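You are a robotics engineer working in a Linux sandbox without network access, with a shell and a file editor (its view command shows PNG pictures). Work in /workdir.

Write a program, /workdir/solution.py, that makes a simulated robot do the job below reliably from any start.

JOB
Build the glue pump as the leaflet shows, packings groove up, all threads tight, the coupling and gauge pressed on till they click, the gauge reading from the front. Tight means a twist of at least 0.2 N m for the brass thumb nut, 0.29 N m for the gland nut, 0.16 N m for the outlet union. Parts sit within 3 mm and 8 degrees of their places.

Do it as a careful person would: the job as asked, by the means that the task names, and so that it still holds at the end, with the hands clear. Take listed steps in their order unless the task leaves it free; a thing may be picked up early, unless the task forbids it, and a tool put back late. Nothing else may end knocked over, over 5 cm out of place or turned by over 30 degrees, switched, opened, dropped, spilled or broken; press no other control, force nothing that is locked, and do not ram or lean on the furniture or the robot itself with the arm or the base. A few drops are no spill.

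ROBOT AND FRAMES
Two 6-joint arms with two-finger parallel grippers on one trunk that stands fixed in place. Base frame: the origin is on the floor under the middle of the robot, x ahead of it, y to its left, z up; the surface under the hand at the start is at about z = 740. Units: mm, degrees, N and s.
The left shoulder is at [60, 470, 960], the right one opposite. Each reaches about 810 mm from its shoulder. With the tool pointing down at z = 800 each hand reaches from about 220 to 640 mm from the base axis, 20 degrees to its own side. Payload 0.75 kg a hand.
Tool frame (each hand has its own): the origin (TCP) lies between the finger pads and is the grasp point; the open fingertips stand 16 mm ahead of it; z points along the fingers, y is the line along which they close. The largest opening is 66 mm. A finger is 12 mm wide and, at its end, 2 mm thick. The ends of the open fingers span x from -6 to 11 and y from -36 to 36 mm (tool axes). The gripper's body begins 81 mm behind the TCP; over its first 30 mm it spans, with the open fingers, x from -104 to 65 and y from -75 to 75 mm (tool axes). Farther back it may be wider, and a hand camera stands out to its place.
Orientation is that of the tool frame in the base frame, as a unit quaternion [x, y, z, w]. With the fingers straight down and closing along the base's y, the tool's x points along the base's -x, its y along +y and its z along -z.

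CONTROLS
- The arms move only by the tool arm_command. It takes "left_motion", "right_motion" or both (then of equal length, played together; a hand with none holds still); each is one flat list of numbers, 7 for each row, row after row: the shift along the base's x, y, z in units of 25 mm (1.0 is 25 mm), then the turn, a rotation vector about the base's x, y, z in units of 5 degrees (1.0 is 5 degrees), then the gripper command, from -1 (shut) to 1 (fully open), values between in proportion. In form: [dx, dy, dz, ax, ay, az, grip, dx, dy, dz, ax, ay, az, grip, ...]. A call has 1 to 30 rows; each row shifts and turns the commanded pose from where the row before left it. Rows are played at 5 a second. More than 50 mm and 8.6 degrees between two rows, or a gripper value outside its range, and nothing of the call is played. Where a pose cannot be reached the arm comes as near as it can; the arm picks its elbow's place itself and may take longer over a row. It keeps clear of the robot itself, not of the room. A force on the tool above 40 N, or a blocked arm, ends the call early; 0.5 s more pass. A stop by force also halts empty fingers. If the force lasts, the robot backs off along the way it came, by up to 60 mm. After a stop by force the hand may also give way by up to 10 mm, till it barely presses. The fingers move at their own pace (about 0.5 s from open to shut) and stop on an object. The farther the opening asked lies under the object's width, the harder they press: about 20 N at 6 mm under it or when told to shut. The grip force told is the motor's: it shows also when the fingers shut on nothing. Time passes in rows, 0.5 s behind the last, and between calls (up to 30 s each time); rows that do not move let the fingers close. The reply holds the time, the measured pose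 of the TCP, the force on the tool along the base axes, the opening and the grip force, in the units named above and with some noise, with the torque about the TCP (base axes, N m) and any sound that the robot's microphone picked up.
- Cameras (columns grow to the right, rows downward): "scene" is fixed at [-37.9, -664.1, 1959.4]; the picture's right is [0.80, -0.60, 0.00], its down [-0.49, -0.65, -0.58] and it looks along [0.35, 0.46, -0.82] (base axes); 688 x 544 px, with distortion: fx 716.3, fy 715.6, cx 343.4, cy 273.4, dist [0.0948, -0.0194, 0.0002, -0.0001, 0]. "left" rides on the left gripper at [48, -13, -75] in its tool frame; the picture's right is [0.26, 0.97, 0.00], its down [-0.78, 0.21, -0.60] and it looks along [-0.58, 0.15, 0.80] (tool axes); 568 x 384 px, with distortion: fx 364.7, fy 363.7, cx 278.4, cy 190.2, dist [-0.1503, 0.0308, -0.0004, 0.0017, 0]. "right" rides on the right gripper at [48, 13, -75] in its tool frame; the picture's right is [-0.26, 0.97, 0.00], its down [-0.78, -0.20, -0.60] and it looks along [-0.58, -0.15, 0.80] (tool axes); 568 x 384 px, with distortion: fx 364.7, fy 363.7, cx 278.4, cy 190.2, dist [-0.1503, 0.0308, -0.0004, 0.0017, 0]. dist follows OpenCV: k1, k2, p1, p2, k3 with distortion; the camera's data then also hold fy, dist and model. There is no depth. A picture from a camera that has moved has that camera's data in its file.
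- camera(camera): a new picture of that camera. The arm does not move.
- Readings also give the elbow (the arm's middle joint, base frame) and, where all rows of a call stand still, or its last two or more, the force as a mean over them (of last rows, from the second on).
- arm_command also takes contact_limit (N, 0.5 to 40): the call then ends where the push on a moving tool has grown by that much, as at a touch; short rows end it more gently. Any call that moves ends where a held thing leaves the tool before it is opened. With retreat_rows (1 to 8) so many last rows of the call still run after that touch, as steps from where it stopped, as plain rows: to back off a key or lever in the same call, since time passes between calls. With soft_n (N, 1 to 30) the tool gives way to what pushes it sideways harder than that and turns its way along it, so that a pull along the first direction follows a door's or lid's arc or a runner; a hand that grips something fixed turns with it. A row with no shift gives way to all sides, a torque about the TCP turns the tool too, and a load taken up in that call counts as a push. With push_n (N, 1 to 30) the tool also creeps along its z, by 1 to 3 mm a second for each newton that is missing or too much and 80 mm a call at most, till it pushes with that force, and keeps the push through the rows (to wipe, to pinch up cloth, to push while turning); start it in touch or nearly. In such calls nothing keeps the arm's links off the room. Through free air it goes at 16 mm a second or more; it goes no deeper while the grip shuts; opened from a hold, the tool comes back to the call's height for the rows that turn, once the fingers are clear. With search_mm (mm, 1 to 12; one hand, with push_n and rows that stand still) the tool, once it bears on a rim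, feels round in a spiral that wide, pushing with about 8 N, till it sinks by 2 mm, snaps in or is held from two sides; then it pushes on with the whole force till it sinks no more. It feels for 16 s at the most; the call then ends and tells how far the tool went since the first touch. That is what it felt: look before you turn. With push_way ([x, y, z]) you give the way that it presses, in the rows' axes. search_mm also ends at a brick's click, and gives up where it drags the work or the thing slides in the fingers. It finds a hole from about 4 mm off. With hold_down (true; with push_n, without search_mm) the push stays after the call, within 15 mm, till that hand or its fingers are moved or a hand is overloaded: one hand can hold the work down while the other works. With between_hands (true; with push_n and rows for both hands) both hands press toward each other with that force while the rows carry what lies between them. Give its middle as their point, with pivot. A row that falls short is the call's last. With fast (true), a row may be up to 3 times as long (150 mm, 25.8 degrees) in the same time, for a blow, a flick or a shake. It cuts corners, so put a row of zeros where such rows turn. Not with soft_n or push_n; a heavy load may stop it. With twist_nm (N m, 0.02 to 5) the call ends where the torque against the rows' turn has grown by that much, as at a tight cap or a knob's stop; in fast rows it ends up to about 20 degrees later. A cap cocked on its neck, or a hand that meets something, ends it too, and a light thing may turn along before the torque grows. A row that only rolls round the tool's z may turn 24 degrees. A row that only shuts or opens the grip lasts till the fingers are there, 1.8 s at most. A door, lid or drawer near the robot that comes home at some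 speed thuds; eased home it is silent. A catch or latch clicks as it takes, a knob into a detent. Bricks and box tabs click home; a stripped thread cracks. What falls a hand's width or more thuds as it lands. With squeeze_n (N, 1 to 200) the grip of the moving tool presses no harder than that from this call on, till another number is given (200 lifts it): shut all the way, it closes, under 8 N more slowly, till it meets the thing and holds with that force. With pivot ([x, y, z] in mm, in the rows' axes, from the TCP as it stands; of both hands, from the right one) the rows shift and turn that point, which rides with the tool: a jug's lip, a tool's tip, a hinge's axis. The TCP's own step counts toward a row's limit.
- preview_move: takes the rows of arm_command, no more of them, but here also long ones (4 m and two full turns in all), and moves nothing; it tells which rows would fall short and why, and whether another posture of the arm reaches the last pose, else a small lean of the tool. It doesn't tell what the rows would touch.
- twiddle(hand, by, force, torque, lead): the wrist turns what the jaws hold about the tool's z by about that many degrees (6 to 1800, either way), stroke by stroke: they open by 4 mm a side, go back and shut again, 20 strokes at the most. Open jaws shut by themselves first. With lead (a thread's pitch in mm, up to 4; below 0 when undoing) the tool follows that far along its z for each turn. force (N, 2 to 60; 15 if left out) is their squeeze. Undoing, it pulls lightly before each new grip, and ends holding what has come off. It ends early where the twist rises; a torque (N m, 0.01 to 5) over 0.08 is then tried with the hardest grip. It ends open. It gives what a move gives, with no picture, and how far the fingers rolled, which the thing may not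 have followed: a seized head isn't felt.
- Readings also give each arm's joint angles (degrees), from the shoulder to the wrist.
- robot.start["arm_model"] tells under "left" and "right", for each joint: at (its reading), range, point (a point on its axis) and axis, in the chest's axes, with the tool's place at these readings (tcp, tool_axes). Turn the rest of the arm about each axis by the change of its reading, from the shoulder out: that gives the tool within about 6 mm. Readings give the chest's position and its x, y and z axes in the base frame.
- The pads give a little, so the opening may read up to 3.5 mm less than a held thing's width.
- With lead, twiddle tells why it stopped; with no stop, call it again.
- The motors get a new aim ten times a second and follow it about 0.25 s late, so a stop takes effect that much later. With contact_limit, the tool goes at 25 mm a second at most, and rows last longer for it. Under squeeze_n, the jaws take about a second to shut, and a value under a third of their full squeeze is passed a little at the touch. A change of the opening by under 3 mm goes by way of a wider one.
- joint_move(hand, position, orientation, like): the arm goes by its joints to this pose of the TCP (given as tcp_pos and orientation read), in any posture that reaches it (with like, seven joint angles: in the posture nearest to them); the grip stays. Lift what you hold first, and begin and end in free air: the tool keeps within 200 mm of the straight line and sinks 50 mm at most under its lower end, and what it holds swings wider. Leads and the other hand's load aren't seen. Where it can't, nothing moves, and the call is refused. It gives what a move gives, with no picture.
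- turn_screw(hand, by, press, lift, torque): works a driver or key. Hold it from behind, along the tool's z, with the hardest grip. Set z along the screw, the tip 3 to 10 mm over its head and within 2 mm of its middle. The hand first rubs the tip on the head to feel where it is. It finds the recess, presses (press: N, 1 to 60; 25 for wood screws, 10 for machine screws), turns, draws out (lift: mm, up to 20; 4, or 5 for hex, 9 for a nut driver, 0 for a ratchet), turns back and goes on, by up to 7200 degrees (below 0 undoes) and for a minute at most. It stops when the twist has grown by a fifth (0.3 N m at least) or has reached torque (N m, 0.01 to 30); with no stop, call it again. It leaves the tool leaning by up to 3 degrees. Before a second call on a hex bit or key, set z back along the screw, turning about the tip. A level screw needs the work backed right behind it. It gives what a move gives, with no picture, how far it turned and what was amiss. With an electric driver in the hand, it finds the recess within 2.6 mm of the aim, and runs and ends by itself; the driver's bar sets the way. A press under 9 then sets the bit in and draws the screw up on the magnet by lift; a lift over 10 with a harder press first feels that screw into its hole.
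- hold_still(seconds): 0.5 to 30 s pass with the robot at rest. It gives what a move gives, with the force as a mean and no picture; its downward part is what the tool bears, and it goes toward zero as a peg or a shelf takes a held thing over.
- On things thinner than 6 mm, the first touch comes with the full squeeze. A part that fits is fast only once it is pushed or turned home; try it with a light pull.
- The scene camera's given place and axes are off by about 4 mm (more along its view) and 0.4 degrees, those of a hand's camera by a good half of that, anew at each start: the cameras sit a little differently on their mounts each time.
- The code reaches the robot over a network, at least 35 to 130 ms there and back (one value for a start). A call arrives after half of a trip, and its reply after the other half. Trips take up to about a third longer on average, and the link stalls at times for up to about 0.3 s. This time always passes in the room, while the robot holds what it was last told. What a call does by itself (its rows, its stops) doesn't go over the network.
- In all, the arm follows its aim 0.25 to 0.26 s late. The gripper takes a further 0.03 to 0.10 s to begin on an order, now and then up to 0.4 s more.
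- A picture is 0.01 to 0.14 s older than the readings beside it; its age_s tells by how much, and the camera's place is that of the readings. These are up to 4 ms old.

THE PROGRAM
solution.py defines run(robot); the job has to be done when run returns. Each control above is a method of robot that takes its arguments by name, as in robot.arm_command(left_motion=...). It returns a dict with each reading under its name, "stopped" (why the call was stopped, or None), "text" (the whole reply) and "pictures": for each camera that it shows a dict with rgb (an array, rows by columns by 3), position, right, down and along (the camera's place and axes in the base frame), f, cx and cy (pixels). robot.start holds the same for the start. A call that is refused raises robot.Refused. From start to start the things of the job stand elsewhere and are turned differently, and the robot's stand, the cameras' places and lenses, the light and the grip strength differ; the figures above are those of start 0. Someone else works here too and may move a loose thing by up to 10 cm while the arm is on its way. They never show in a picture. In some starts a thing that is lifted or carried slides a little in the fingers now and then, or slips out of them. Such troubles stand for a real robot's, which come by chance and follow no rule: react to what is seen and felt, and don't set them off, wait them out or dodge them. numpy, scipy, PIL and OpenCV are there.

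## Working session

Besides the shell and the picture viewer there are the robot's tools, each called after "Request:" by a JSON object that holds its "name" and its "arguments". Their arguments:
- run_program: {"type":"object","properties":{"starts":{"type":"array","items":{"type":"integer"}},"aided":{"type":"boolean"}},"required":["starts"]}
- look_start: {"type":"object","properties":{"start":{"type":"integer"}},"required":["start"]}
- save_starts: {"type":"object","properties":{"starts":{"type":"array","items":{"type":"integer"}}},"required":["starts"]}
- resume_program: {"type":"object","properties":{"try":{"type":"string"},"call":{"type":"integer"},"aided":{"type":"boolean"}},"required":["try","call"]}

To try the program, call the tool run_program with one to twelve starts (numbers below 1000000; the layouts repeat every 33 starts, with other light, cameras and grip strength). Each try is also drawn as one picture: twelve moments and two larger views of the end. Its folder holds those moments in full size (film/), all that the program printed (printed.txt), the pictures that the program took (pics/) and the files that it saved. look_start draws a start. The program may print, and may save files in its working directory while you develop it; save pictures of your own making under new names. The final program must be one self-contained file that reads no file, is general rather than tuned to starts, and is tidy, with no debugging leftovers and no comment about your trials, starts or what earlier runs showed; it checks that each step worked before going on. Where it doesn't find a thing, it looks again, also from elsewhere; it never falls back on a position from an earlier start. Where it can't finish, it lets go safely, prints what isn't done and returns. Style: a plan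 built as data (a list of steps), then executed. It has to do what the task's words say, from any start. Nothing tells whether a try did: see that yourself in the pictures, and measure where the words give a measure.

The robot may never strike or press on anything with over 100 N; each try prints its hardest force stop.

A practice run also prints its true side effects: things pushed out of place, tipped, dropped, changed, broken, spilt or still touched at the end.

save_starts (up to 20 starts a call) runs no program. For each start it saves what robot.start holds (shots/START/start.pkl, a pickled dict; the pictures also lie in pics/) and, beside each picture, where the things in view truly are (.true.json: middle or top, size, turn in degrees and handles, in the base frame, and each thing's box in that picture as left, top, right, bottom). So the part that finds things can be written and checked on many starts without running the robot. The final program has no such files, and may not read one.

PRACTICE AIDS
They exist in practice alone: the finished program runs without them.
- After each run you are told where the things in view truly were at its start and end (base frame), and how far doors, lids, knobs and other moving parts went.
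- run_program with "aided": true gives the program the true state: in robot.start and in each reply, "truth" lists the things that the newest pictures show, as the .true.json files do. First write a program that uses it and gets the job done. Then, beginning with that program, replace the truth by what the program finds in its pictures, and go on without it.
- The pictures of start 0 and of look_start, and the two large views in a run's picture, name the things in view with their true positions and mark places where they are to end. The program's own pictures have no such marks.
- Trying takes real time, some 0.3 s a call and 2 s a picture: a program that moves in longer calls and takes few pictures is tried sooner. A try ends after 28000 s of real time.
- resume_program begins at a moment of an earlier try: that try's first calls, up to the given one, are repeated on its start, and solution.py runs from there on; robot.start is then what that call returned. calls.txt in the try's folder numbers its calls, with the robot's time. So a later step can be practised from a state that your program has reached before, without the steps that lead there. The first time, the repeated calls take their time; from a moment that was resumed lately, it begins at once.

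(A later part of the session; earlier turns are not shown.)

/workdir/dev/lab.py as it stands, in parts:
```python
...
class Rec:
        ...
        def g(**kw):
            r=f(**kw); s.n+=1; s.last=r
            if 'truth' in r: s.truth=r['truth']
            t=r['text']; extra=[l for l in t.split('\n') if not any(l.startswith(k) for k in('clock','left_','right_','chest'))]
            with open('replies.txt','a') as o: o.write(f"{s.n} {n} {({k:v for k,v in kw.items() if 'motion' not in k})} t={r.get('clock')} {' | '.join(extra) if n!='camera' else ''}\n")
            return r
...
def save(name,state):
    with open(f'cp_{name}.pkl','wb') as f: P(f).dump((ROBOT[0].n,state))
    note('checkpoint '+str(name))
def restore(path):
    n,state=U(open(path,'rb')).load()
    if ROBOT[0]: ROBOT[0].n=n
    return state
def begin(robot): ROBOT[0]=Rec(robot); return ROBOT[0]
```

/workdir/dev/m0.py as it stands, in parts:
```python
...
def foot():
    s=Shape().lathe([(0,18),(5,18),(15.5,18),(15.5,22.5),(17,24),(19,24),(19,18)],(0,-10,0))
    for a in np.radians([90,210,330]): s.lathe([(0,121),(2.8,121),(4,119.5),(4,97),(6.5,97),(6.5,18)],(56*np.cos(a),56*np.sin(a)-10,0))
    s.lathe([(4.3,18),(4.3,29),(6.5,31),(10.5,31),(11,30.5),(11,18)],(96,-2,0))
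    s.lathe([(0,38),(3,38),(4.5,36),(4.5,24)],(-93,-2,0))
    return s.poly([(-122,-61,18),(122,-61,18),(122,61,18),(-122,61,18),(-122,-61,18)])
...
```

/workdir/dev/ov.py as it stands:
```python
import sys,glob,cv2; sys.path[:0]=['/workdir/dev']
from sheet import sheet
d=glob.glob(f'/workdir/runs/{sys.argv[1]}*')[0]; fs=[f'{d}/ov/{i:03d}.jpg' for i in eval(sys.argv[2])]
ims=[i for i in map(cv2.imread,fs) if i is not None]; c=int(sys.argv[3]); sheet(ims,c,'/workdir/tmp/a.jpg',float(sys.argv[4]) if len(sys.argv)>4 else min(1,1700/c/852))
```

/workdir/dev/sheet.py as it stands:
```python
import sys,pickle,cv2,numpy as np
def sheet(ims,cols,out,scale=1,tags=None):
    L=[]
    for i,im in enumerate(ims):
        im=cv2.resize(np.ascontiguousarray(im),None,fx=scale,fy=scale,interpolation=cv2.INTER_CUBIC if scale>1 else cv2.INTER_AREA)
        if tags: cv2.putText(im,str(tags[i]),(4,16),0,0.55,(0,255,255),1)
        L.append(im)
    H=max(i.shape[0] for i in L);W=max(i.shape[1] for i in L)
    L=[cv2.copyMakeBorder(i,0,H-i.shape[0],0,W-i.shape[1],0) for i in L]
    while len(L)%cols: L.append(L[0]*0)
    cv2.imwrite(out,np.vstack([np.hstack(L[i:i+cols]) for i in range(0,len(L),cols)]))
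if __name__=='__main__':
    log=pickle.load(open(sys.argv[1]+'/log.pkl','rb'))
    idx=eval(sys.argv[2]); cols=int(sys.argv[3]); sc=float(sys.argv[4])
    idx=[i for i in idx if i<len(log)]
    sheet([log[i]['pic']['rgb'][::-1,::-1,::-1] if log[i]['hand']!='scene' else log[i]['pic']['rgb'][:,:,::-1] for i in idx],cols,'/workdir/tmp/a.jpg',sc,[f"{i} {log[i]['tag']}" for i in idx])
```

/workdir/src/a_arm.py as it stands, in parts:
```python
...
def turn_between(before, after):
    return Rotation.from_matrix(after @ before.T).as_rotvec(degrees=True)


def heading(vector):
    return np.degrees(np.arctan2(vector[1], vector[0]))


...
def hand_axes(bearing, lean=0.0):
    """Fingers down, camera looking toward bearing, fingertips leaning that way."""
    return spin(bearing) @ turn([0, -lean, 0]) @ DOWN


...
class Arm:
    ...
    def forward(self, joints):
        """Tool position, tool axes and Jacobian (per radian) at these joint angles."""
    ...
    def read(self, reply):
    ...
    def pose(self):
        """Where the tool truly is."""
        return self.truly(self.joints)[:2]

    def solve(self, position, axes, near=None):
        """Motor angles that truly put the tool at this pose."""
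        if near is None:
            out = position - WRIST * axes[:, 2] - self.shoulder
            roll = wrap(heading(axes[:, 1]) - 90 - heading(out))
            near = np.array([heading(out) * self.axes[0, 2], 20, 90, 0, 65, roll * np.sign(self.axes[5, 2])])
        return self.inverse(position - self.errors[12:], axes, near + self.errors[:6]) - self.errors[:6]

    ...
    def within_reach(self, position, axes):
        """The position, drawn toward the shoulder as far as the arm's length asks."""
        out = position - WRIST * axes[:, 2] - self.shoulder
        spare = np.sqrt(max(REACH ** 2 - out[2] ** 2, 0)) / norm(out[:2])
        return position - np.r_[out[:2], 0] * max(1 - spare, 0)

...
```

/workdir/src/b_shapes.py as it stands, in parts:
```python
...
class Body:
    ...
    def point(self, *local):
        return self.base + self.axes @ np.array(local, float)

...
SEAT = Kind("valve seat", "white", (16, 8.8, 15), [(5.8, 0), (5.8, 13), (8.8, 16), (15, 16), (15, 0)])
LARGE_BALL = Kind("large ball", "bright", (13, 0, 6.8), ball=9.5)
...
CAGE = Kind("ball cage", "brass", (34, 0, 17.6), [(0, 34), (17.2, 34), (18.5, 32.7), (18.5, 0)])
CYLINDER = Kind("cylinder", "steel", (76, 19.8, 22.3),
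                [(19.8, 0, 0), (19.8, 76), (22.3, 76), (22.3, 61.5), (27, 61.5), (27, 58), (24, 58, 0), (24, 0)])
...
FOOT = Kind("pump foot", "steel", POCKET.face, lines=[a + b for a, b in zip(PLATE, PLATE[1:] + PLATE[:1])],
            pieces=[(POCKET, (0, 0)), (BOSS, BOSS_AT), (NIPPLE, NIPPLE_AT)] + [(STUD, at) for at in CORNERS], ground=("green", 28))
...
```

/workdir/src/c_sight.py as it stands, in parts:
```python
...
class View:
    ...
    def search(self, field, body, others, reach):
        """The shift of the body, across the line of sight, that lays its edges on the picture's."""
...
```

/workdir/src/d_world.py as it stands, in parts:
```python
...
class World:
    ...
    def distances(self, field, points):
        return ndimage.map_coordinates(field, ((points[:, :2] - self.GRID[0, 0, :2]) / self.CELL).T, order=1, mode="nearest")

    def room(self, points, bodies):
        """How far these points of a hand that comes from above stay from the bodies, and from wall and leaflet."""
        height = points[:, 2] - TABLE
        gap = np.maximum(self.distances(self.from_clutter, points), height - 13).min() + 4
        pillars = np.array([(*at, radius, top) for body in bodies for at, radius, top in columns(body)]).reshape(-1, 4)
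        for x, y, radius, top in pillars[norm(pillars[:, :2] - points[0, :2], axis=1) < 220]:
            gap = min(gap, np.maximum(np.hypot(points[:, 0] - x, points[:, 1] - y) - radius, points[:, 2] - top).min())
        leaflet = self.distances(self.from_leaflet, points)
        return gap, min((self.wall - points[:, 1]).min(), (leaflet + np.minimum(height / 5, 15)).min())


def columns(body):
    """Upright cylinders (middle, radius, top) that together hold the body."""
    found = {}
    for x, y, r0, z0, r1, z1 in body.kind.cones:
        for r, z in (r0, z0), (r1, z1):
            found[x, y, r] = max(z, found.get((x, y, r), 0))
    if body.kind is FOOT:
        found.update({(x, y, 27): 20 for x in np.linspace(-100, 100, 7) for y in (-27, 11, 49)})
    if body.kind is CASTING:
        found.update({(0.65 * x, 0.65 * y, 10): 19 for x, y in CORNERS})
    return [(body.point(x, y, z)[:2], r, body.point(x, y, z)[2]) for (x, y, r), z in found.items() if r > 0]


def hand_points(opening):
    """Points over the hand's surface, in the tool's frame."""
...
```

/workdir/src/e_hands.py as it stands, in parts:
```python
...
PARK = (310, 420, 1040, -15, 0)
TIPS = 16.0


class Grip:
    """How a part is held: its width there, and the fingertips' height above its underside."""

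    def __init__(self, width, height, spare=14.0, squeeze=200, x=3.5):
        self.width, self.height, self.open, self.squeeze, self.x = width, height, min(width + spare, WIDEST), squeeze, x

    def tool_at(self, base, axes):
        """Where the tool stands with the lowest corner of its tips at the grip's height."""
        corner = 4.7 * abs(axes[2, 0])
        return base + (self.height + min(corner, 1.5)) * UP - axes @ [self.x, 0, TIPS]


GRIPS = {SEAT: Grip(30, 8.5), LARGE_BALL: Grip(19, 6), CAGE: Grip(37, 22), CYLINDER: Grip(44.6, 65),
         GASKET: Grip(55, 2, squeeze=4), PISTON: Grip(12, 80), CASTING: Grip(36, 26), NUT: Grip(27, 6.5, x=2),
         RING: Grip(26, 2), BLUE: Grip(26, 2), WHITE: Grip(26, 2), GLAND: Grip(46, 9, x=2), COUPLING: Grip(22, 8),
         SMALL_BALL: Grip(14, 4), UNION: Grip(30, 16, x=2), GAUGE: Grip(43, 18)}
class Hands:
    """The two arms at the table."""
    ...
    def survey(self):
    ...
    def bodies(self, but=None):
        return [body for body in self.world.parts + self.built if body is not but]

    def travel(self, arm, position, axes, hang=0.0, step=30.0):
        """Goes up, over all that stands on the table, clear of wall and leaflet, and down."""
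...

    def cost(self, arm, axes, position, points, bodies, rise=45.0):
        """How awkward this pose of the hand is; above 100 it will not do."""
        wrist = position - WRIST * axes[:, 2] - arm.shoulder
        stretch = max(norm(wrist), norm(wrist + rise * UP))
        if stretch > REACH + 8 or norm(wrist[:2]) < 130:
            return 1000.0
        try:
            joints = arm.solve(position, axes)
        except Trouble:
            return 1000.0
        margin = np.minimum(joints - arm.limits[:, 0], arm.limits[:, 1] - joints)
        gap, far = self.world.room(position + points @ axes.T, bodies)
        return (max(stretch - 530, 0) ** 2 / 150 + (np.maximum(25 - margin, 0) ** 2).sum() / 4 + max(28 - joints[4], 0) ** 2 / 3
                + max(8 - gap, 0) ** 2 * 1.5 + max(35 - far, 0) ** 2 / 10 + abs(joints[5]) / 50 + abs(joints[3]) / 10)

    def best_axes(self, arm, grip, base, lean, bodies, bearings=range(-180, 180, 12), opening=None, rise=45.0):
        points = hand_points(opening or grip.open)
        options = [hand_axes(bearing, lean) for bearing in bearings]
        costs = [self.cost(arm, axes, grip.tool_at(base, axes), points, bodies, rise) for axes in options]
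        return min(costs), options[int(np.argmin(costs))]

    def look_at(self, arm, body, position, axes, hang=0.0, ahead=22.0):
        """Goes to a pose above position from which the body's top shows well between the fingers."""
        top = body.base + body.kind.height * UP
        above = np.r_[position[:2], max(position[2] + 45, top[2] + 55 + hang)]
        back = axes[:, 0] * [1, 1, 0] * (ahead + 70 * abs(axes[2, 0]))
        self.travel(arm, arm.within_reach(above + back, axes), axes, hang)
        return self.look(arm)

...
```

```bash
cd /workdir && cp solution.py tmp/s1.py && cat > solution.py <<'E'
import sys,re; sys.path[:0]=['/workdir/dev','/workdir/src']
import lab; from e_hands import *
def run(robot):
    robot=lab.begin(robot); a=Arm(robot,'left'); p0,R0=a.pose(); o=open('map.txt','w')
    for z in(765,850,960):
      for b,lean in((0,0),(-60,0),(60,0),(-110,0),(110,0),(0,-20),(0,20)):
        out=[]
        for y in(0,100,200,300,400,500,600):
            R=hand_axes(b,lean); p=np.array([330,y,z]); rows=[*(p-p0)/25,*turn_between(R0,R)/5,1]+[-.4,0,0,0,0,0,1]*23
            t=robot.preview_move(left_motion=[float(v) for v in rows])['text']; m=re.search(r'row (\d+): ([^;]*)',t)
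            out.append(f'{330-10*(int(m[1])-1)}{"b" if "body" in m[2] else "?"}' if m else 'ok'); o.write(f'{z} {b} {lean} {y} {t[:400]}\n')
        print(z,b,lean,*out)
E
```

```text
(no output)
```

Request:
{"name": "run_program", "arguments": {"starts": [19], "aided": true}}

```text
start 19: the program ran to its end; ended at 11 s after 147 calls; force stops 0; side effects: none; picture: runs/016_start19/film.png
truly, at the start (base frame, mm): pump foot middle [397.0, 100.0, 800.0], turned -91.0 degrees; ceramic valve seat middle [217.0, 198.0, 748.0], turned -48.0 degrees; large steel ball middle [413.0, 657.0, 749.0], turned -103.0 degrees; brass ball cage middle [277.0, 220.0, 757.0], turned 3.0 degrees; pump cylinder middle [348.0, 336.0, 778.0], turned -75.0 degrees; orange gasket middle [452.0, 314.0, 744.0], turned 13.0 degrees; pump piston middle [291.0, 506.0, 790.0], turned 47.0 degrees; top casting middle [507.0, 471.0, 761.0], turned 124.0 degrees; support ring middle [539.0, -250.0, 744.0], turned -77.0 degrees; blue packing middle [403.0, -132.0, 744.0], turned -72.0 degrees; white packing middle [277.0, -245.0, 744.0], turned -116.0 degrees; blue packing middle [341.0, -83.0, 744.0], turned -111.0 degrees; small steel ball middle [490.0, 175.0, 747.0], turned 104.0 degrees; brass thumb nut middle [247.0, -18.0, 747.0], turned -84.0 degrees; brass thumb nut middle [241.0, -141.0, 747.0], turned 16.0 degrees; brass thumb nut middle [297.0, -32.0, 747.0], turned 164.0 degrees
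truly, at the end (base frame, mm): pump foot middle [397.0, 100.0, 800.0], turned -91.0 degrees; ceramic valve seat middle [217.0, 198.0, 748.0], turned -48.0 degrees; large steel ball middle [413.0, 657.0, 749.0], turned -103.0 degrees; brass ball cage middle [277.0, 220.0, 757.0], turned 3.0 degrees; pump cylinder middle [348.0, 336.0, 778.0], turned -75.0 degrees; orange gasket middle [452.0, 314.0, 744.0], turned 13.0 degrees; pump piston middle [291.0, 506.0, 790.0], turned 47.0 degrees; top casting middle [507.0, 471.0, 761.0], turned 124.0 degrees; support ring middle [539.0, -250.0, 744.0], turned -77.0 degrees; blue packing middle [403.0, -132.0, 744.0], turned -72.0 degrees; white packing middle [277.0, -245.0, 744.0], turned -116.0 degrees; blue packing middle [341.0, -83.0, 744.0], turned -111.0 degrees; small steel ball middle [490.0, 175.0, 747.0], turned 104.0 degrees; brass thumb nut middle [247.0, -18.0, 747.0], turned -84.0 degrees; brass thumb nut middle [241.0, -141.0, 747.0], turned 16.0 degrees; brass thumb nut middle [297.0, -32.0, 747.0], turned 164.0 degrees
765 0 0 200b 200b 200b 200b 200b 230b 200b
765 -60 0 240b 240b 240b 240b 240b 240b 240b
765 60 0 240b 240b 240b 240b 240b 240b 230b
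765 -110 0 230b 230b 230b 230b 230b 240b 230b
765 110 0 260? 240b 240b 240b 240b 240b 230b
765 0 -20 180b 180b 180b 180b 180b 200b 180b
765 0 20 260b 260b 260b 260b 330? 330? 260b
850 0 0 330? ok ok ok 180b 180b 150b
850 -60 0 330? ok ok ok 180b 210b 150b
850 60 0 330? ok ok ok 200b 210b ok
850 -110 0 330? ok ok ok 200b 220b 120b
850 110 0 330? 220? 170? 130? 200b 220b 140b
850 0 -20 300? ok ok ok 170b 170b 140b
850 0 20 ok ok ok ok 190b 230b 180b
960 0 0 330? ok ok ok 100b 120b ok
960 -60 0 330? ok ok ok ok 130b ok
960 60 0 330? ok ok ok 100b 120b ok
960 -110 0 330? ok ok ok 110b 120b 110?
960 110 0 330? 220? 170? 130? ok 130b ok
960 0 -20 330? ok ok ok 100b 110b ok
960 0 20 ok ok ok ok 130b 140b ok
```

```bash
cd /workdir && cat > solution.py <<'E'
import sys,re; sys.path[:0]=['/workdir/dev','/workdir/src']
import lab; from e_hands import *
def run(robot):
    robot=lab.begin(robot); a=Arm(robot,'left'); p0,R0=a.pose()
    def lim(y,z,b,lean,g):
        R=hand_axes(b,lean); p=np.array([330,y,z]); rows=[*(p-p0)/25,*turn_between(R0,R)/5,g]+[-.4,0,0,0,0,0,g]*23
        t=robot.preview_move(left_motion=[float(v) for v in rows])['text']; m=re.search(r'row (\d+): ([^;]*); short by ([\d.]+)',t)
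        return f'{330-10*(int(m[1])-1)+float(m[3]):.0f}{"" if "body" in m[2] else "?"}' if m else 'ok'
    for g in(1,0.2):
      for b,lean in((0,0),(20,0),(45,0),(90,0),(0,-10),(0,10),(0,20),(-45,20)):
        print(g,b,lean,*[lim(200,z,b,lean,g) for z in(757,775,795,815,835)],'|',*[lim(480,z,b,lean,g) for z in(757,815,880)])
E
```

```text
(no output)
```

Request:
{"name": "run_program", "arguments": {"starts": [19], "aided": true}}

```text
start 19: the program ran to its end; ended at 10 s after 128 calls; force stops 0; side effects: none; picture: runs/017_start19/film.png
truly, at the start (base frame, mm): pump foot middle [397.0, 100.0, 800.0], turned -91.0 degrees; ceramic valve seat middle [217.0, 198.0, 748.0], turned -48.0 degrees; large steel ball middle [413.0, 657.0, 749.0], turned -103.0 degrees; brass ball cage middle [277.0, 220.0, 757.0], turned 3.0 degrees; pump cylinder middle [348.0, 336.0, 778.0], turned -75.0 degrees; orange gasket middle [452.0, 314.0, 744.0], turned 13.0 degrees; pump piston middle [291.0, 506.0, 790.0], turned 47.0 degrees; top casting middle [507.0, 471.0, 761.0], turned 124.0 degrees; support ring middle [539.0, -250.0, 744.0], turned -77.0 degrees; blue packing middle [403.0, -132.0, 744.0], turned -72.0 degrees; white packing middle [277.0, -245.0, 744.0], turned -116.0 degrees; blue packing middle [341.0, -83.0, 744.0], turned -111.0 degrees; small steel ball middle [490.0, 175.0, 747.0], turned 104.0 degrees; brass thumb nut middle [247.0, -18.0, 747.0], turned -84.0 degrees; brass thumb nut middle [241.0, -141.0, 747.0], turned 16.0 degrees; brass thumb nut middle [297.0, -32.0, 747.0], turned 164.0 degrees
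truly, at the end (base frame, mm): pump foot middle [397.0, 100.0, 800.0], turned -91.0 degrees; ceramic valve seat middle [217.0, 198.0, 748.0], turned -48.0 degrees; large steel ball middle [413.0, 657.0, 749.0], turned -103.0 degrees; brass ball cage middle [277.0, 220.0, 757.0], turned 3.0 degrees; pump cylinder middle [348.0, 336.0, 778.0], turned -75.0 degrees; orange gasket middle [452.0, 314.0, 744.0], turned 13.0 degrees; pump piston middle [291.0, 506.0, 790.0], turned 47.0 degrees; top casting middle [507.0, 471.0, 761.0], turned 124.0 degrees; support ring middle [539.0, -250.0, 744.0], turned -77.0 degrees; blue packing middle [403.0, -132.0, 744.0], turned -72.0 degrees; white packing middle [277.0, -245.0, 744.0], turned -116.0 degrees; blue packing middle [341.0, -83.0, 744.0], turned -111.0 degrees; small steel ball middle [490.0, 175.0, 747.0], turned 104.0 degrees; brass thumb nut middle [247.0, -18.0, 747.0], turned -84.0 degrees; brass thumb nut middle [241.0, -141.0, 747.0], turned 16.0 degrees; brass thumb nut middle [297.0, -32.0, 747.0], turned 164.0 degrees
1 0 0 236 206 198 193 189 | 236 216 179
1 20 0 229 225 215 208 200 | 229 212 190
1 45 0 241 240 231 221 212 | 241 233 204
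1 90 0 252 239 235 226 216 | 253 239 208
1 0 -10 198 198 192 190 190 | 218 198 181
1 0 10 258 215 206 196 188 | 257 237 188
1 0 20 269 268 219 200 188 | 269 255 213
1 -45 20 262 251 249 229 213 | 261 242 204
0.2 0 0 236 206 198 193 189 | 236 216 179
0.2 20 0 229 225 215 208 200 | 229 212 190
0.2 45 0 241 240 231 221 212 | 241 233 204
0.2 90 0 252 239 235 226 216 | 253 239 208
0.2 0 -10 198 198 192 190 190 | 218 198 181
0.2 0 10 258 215 206 196 188 | 257 237 188
0.2 0 20 269 268 219 200 188 | 269 255 213
0.2 -45 20 262 251 249 229 213 | 261 242 204
```

```bash
cd /workdir && python3 - <<'E'
s=open('src/e_hands.py').read()
s=s.replace('''TIPS = 16.0
''','''TIPS = 16.0
OPEN_HAND = hand_points(WIDEST)


def into_body(arm, joints):
    """How far the hand would reach into the room that the robot keeps free round its own body."""
    position, axes, _ = arm.forward(joints)
    x, y, z = (position + OPEN_HAND @ axes.T).T
    return np.minimum(183 - x, np.where(abs(abs(y) - 470) < 130, 940, 840) - z).max()
''')
s=s.replace("+ abs(joints[5]) / 50","+ max(into_body(arm, joints) + 6, 0) ** 2\n                + abs(joints[5]) / 50")
s=s.replace('''        back = axes[:, 0] * [1, 1, 0] * (ahead + 70 * abs(axes[2, 0]))
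        self.travel(arm, arm.within_reach(above + back, axes), axes, hang)
''','''        above = arm.within_reach(above + axes[:, 0] * [1, 1, 0] * (ahead - 70 * axes[2, 0]), axes)
        while into_body(arm, arm.solve(above, axes)) > -4:
            above += [2, 0, 3]
        self.travel(arm, above, axes, hang)
''')
open('src/e_hands.py','w').write(s)
s=open('tmp/s1.py').read()
s=s.replace("H=Hands(robot); H.survey(); lab.save('survey',H)","H=lab.restore('/workdir/runs/015_start19/cp_survey.pkl')")
open('solution.py','w').write(s)
import sys; sys.path[:0]=['dev','src']
import lab; from e_hands import *
H=lab.restore('runs/015_start19/cp_survey.pkl'); a=H.arms[0]; print(hand_axes(0,20)[2,0]); foot=next(p for p in H.world.parts if p.kind is FOOT)
for k,z in((SEAT,20.5),(LARGE_BALL,31.5),(CAGE,26.5),(CYLINDER,20)):
    part=next(p for p in H.world.parts if p.kind is k); g=GRIPS[k]
    for lean in(-12,0,10): c,ax=H.best_axes(a,g,part.base,lean,H.bodies(part)); c2,ax2=H.best_axes(a,g,foot.point(0,0,z),lean,H.bodies(part),opening=g.width+8); print(k.name,lean,round(c),round(heading(-ax[:,0])),round(c2),round(heading(-ax2[:,0])),H.world.room(g.tool_at(foot.point(0,0,z),ax2)+hand_points(g.width+8)@ax2.T,H.bodies()))
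E
```

```text
-0.3420201433256687
valve seat -12 17 0 44 12 (np.float64(2.68712052209014), np.float64(53.35507785744974))
valve seat 0 60 -180 74 -24 (np.float64(1.0005667970478953), np.float64(86.89421565462814))
valve seat 10 4 -180 52 -24 (np.float64(2.1692574018317146), np.float64(104.35855131143848))
large ball -12 4 -84 2 0 (np.float64(11.187120521441102), np.float64(51.59832394579688))
large ball 0 36 -48 1 -108 (np.float64(7.852759682988124), np.float64(127.56894221067682))
large ball 10 80 156 8 -96 (np.float64(6.030750895509335), np.float64(119.72034000504092))
ball cage -12 1 -72 2 0 (np.float64(10.2869908939698), np.float64(51.59827860382883))
ball cage 0 0 -48 8 -36 (np.float64(5.770351013656681), np.float64(97.75058712130577))
ball cage 10 3 -108 3 -36 (np.float64(6.9045433678873), np.float64(113.16406028905115))
cylinder -12 0 -24 2 0 (np.float64(16.209315436306042), np.float64(51.5982196592703))
cylinder 0 0 -24 0 -36 (np.float64(9.371713085738234), np.float64(97.75052709609695))
cylinder 10 0 -24 0 -48 (np.float64(9.801571292675703), np.float64(124.2257128226984))
```

```bash
cd /workdir && python3 - <<'E'
s=open('src/d_world.py').read()
s=s[:s.index("    def room(")]+'''    def crowding(self, points, pillars):
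        """A penalty for these points of a hand coming near the pillars, other clutter, the wall or the leaflet."""
        height = points[:, 2] - TABLE
        gaps = [np.maximum(self.distances(self.from_clutter, points), height - 13).min() + 4]
        for x, y, radius, top in pillars[norm(pillars[:, :2] - points[0, :2], axis=1) < 220]:
            gaps.append(np.maximum(np.hypot(points[:, 0] - x, points[:, 1] - y) - radius, 2 * (points[:, 2] - top)).min())
        leaflet = self.distances(self.from_leaflet, points) + np.minimum(height / 5, 15)
        far = min((self.wall - points[:, 1]).min(), leaflet.min())
        return max(8 - min(gaps), 0) ** 2 * 1.5 + max(35 - far, 0) ** 2 / 10

'''+s[s.index("\ndef columns("):]
open('src/d_world.py','w').write(s)
s=open('src/e_hands.py').read()
s=s.replace("        gap, far = self.world.room(position + points @ axes.T, bodies)\n","").replace("max(8 - gap, 0) ** 2 * 1.5 + max(35 - far, 0) ** 2 / 10","self.world.crowding(position + points @ axes.T, pillars)").replace("position, points, bodies, rise=45.0","position, points, pillars, rise=45.0")
s=s.replace('''        options = [hand_axes''','''        pillars = np.array([(*at, radius, top) for body in bodies for at, radius, top in columns(body) if norm(at - base[:2]) > 4])
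        options = [hand_axes''').replace("points, bodies, rise) for","points, pillars, rise) for")
open('src/e_hands.py','w').write(s)
s=open('solution.py').read()
s=s.replace("part.base,0,H","part.base,-12*(kind is SEAT),H").replace("z),0,H","z),-12*(kind is SEAT),H")
open('solution.py','w').write(s)
E
python3 -c "import solution"
```

```text
(no output)
```

Request:
{"name": "resume_program", "arguments": {"try": "015_start19", "call": 43, "aided": true}}

```text
start 19: the program ran to its end; ended at 206 s after 102 calls; force stops 0; side effects: none; picture: runs/018_start19/film.png
truly, at the start (base frame, mm): pump foot middle [397.0, 100.0, 800.0], turned -91.0 degrees; ceramic valve seat middle [217.0, 198.0, 748.0], turned -48.0 degrees; large steel ball middle [413.0, 657.0, 749.0], turned -103.0 degrees; brass ball cage middle [277.0, 220.0, 757.0], turned 3.0 degrees; pump cylinder middle [348.0, 336.0, 778.0], turned -75.0 degrees; orange gasket middle [452.0, 314.0, 744.0], turned 13.0 degrees; pump piston middle [291.0, 506.0, 790.0], turned 47.0 degrees; top casting middle [507.0, 471.0, 761.0], turned 124.0 degrees; support ring middle [539.0, -250.0, 744.0], turned -77.0 degrees; blue packing middle [403.0, -132.0, 744.0], turned -72.0 degrees; white packing middle [277.0, -245.0, 744.0], turned -116.0 degrees; blue packing middle [341.0, -83.0, 744.0], turned -111.0 degrees; small steel ball middle [490.0, 175.0, 747.0], turned 104.0 degrees; brass thumb nut middle [247.0, -18.0, 747.0], turned -84.0 degrees; brass thumb nut middle [241.0, -141.0, 747.0], turned 16.0 degrees; brass thumb nut middle [297.0, -32.0, 747.0], turned 164.0 degrees
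truly, at the end (base frame, mm): pump foot middle [397.0, 100.0, 800.0], turned -91.0 degrees; ceramic valve seat middle [385.0, 100.0, 768.0], turned -46.0 degrees; large steel ball middle [385.0, 100.0, 780.0], turned -85.0 degrees; brass ball cage middle [215.0, 208.0, 757.0], turned 6.0 degrees; pump cylinder middle [385.0, 100.0, 798.0], turned -104.0 degrees; orange gasket middle [452.0, 314.0, 744.0], turned 13.0 degrees; pump piston middle [291.0, 506.0, 790.0], turned 47.0 degrees; support ring middle [539.0, -250.0, 744.0], turned -77.0 degrees; blue packing middle [403.0, -132.0, 744.0], turned -72.0 degrees; white packing middle [277.0, -245.0, 744.0], turned -116.0 degrees; blue packing middle [341.0, -83.0, 744.0], turned -111.0 degrees; small steel ball middle [490.0, 175.0, 747.0], turned 104.0 degrees; brass thumb nut middle [247.0, -18.0, 747.0], turned -84.0 degrees; brass thumb nut middle [241.0, -141.0, 747.0], turned 16.0 degrees; brass thumb nut middle [297.0, -32.0, 747.0], turned 164.0 degrees; gland nut middle [472.0, -102.0, 751.0], turned -66.0 degrees
```

```bash
cd /workdir && cat runs/018_start19/notes.txt | cut -c1-260; grep -v "camera" runs/018_start19/replies.txt | sed 's/| *left joints allow.*//; s/left joints allow.*//' | awk 'NF>4' | cut -c1-200; python3 dev/ov.py 018 "range(1,17)" 4
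```

```text
43 plan  kind=valve seat c1=16.56 b1=-0.00 c2=2.13 b2=-0.00
46 pick [valve seat [212.4 200.1 740.0] s0.72 v1.00] moved=[ 0.1  0.5 -0.0] #1
54 grip  opening=28.30 force=21.00 miss=[ 0.3  0.2 -0.1]
58 held [valve seat [367.2 103.4 808.1] s0.75 v0.83] moved=[0.2 0.6 0.8] tilt=[-0.3 -1.1 -0.7] #2
58 target [pump foot [380.3 102.7 740.0] s0.43 v0.44] [pocket [380.4 103.0 740.0] s0.77 v0.09] [valve seat [367.2 103.4 808.1] s0.00 v0.00] df=[ 0.2  0.2 -0.0] dt=[ 0.1  0.3 -0.0] #3
59 above  d=[-2.5  2.5  7.6] F=[-15.1  13.7   4.1] op=28.30 stop=None
63 trim  d=[ 1.3 -0.6  6.8] F=[ 0.1 -1.3  2.6] op=28.30 stop=None
64 down  d=[ 0.5 -0.2 -0.7] F=[ 2.2 -3.3 11.8] op=28.30 stop=None
65 push  d=[ 0.9 -0.2 -1.2] F=[ 9.4 -8.7 22.3] op=28.30 stop=None
69 after [valve seat [381.4 102.8 759.5] s0.82 v1.00] d=[ 1.0 -0.2 -1.0] truth=[('pump foot', [397.0, 100.0, 800.0], 0), ('ceramic v', [385.0, 100.0, 768.0], 0)] #4
69 checkpoint valve_seat  
69 plan  kind=large ball c1=36.03 b1=-48.00 c2=0.29 b2=-36.00
73 pick [large ball [406.5 660.0 740.0] s0.80 v1.00] moved=[ 0.4 -0.4 -0.0] #5
81 grip  opening=17.50 force=20.80 miss=[-0.3 -0.0 -0.6]
85 held [large ball [368.0 109.9 817.2] s0.44 v0.76] moved=[ 3.8 -1.7  0.0] tilt=[0.0 0.1 0.0] #6
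85 target [pump foot [380.6 103.2 740.0] s0.43 v0.34] [valve seat [380.9 102.9 760.5] s0.63 v0.56] [large ball [368.0 109.9 817.2] s0.00 v0.00] df=[ 0.3  0.5 -0.0] dt=[ 0.3 -0.3 20.5] #7
91 low  d=[-1.6  1.8  1.5] F=[-10.0  11.3   4.4] op=17.50 stop=None
94 after [large ball [381.3 103.5 772.0] s0.73 v1.00] d=[0.4 0.5 0.5] truth=[('pump foot', [397.0, 100.0, 800.0], 0), ('ceramic v', [385.0, 100.0, 768.0], 0), ('large ste', [385.0, 100.0, 780.0], 29)] #8
94 checkpoint large_ball  
94 plan  kind=ball cage c1=0.07 b1=-48.00 c2=5.58 b2=-36.00
98 pick [ball cage [273.9 218.5 740.0] s0.02 v1.00] moved=[ 1.3 -2.4  0.0] #9
106 grip  opening=0.00 force=15.90 miss=[-1.9  1.3 -0.5]
110 held [ball cage [368.7 113.6 815.7] s0.20 v0.60] moved=[ 4.4  0.9 -0.0] tilt=[-0.3  0.5 -0.0] #10
110 target [pump foot [380.3 103.2 740.0] s0.37 v0.30] [valve seat [380.4 103.0 760.5] s0.00 v0.00] [ball cage [368.7 113.6 815.7] s0.00 v0.00] df=[-0.3 -0.0 -0.0] dt=[ 0.1 -0.2 20.5] #11
111 above  d=[-1.2  1.1 17.9] F=[-12.0  13.4   3.1] op=0.00 stop=None
115 trim  d=[ 0.8 -0.7 17.2] F=[-0.3 -0.1  3.5] op=0.00 stop=None
116 down  d=[ 0.7 -1.0  1.4] F=[ 4.7 -4.9 13.7] op=0.00 stop=None
117 push  d=[ 0.8 -0.9  1.1] F=[  7.7 -10.5  23.0] op=0.00 stop=None
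121 after [ball cage [379.7 103.4 768.1] s0.28 v1.00] d=[-0.7  0.4  1.6] truth=[('pump foot', [397.0, 100.0, 800.0], 0), ('ceramic v', [385.0, 100.0, 768.0], 0), ('large ste', [385.0, 100.0, 780.0], 16)] #12
121 checkpoint ball_cage  
121 plan  kind=cylinder c1=0.06 b1=-24.00 c2=0.05 b2=-48.00
125 pick [cylinder [343.3 338.9 740.0] s0.47 v1.00] moved=[ 0.7  0.7 -0.0] #13
130 grip  opening=43.50 force=21.60 miss=[ 0.3 -0.4  0.1]
134 held [cylinder [371.9 111.3 834.1] s0.50 v0.81] moved=[-0.5  1.0 -0.8] tilt=[-0.2 -0.6 -0.0] #14
134 target [pump foot [380.4 103.1 740.0] s0.49 v0.18] [ball cage [383.6  98.9 766.5] s0.19 v0.19] [cylinder [371.9 111.3 834.1] s0.00 v0.00] df=[ 0.1 -0.1 -0.0] dt=[ 3.2 -4.2 26.5] #15
135 above  d=[-0.6 -1.0 45.7] F=[-13.7  15.8  -2.7] op=43.30 stop=None
139 trim  d=[ 0.2  0.3 45.7] F=[-1.7  1.8  0.2] op=43.30 stop=None
140 down  d=[ 2.9 -3.0  7.2] F=[ 4.2 -5.3  9.4] op=43.30 stop=None
141 push  d=[-1.8  4.1 -2.0] F=[-1.9  3.4 13.5] op=43.10 stop=None
145 after [cylinder [380.9 102.3 757.8] s0.58 v1.00] d=[-2.7  3.4 -2.2] truth=[('pump foot', [397.0, 100.0, 800.0], 0), ('ceramic v', [385.0, 100.0, 768.0], 0), ('large ste', [385.0, 100.0, 780.0], 16), ('pump cyli', [385.0, 100.0, 798.0], 0)] #16
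145 checkpoint cylinder  
54 arm_command {'squeeze_n': 200} t=83.2 
81 arm_command {'squeeze_n': 200} t=120.1 
106 arm_command {'squeeze_n': 200} t=152.9 
130 arm_command {'squeeze_n': 200} t=185.2 
```

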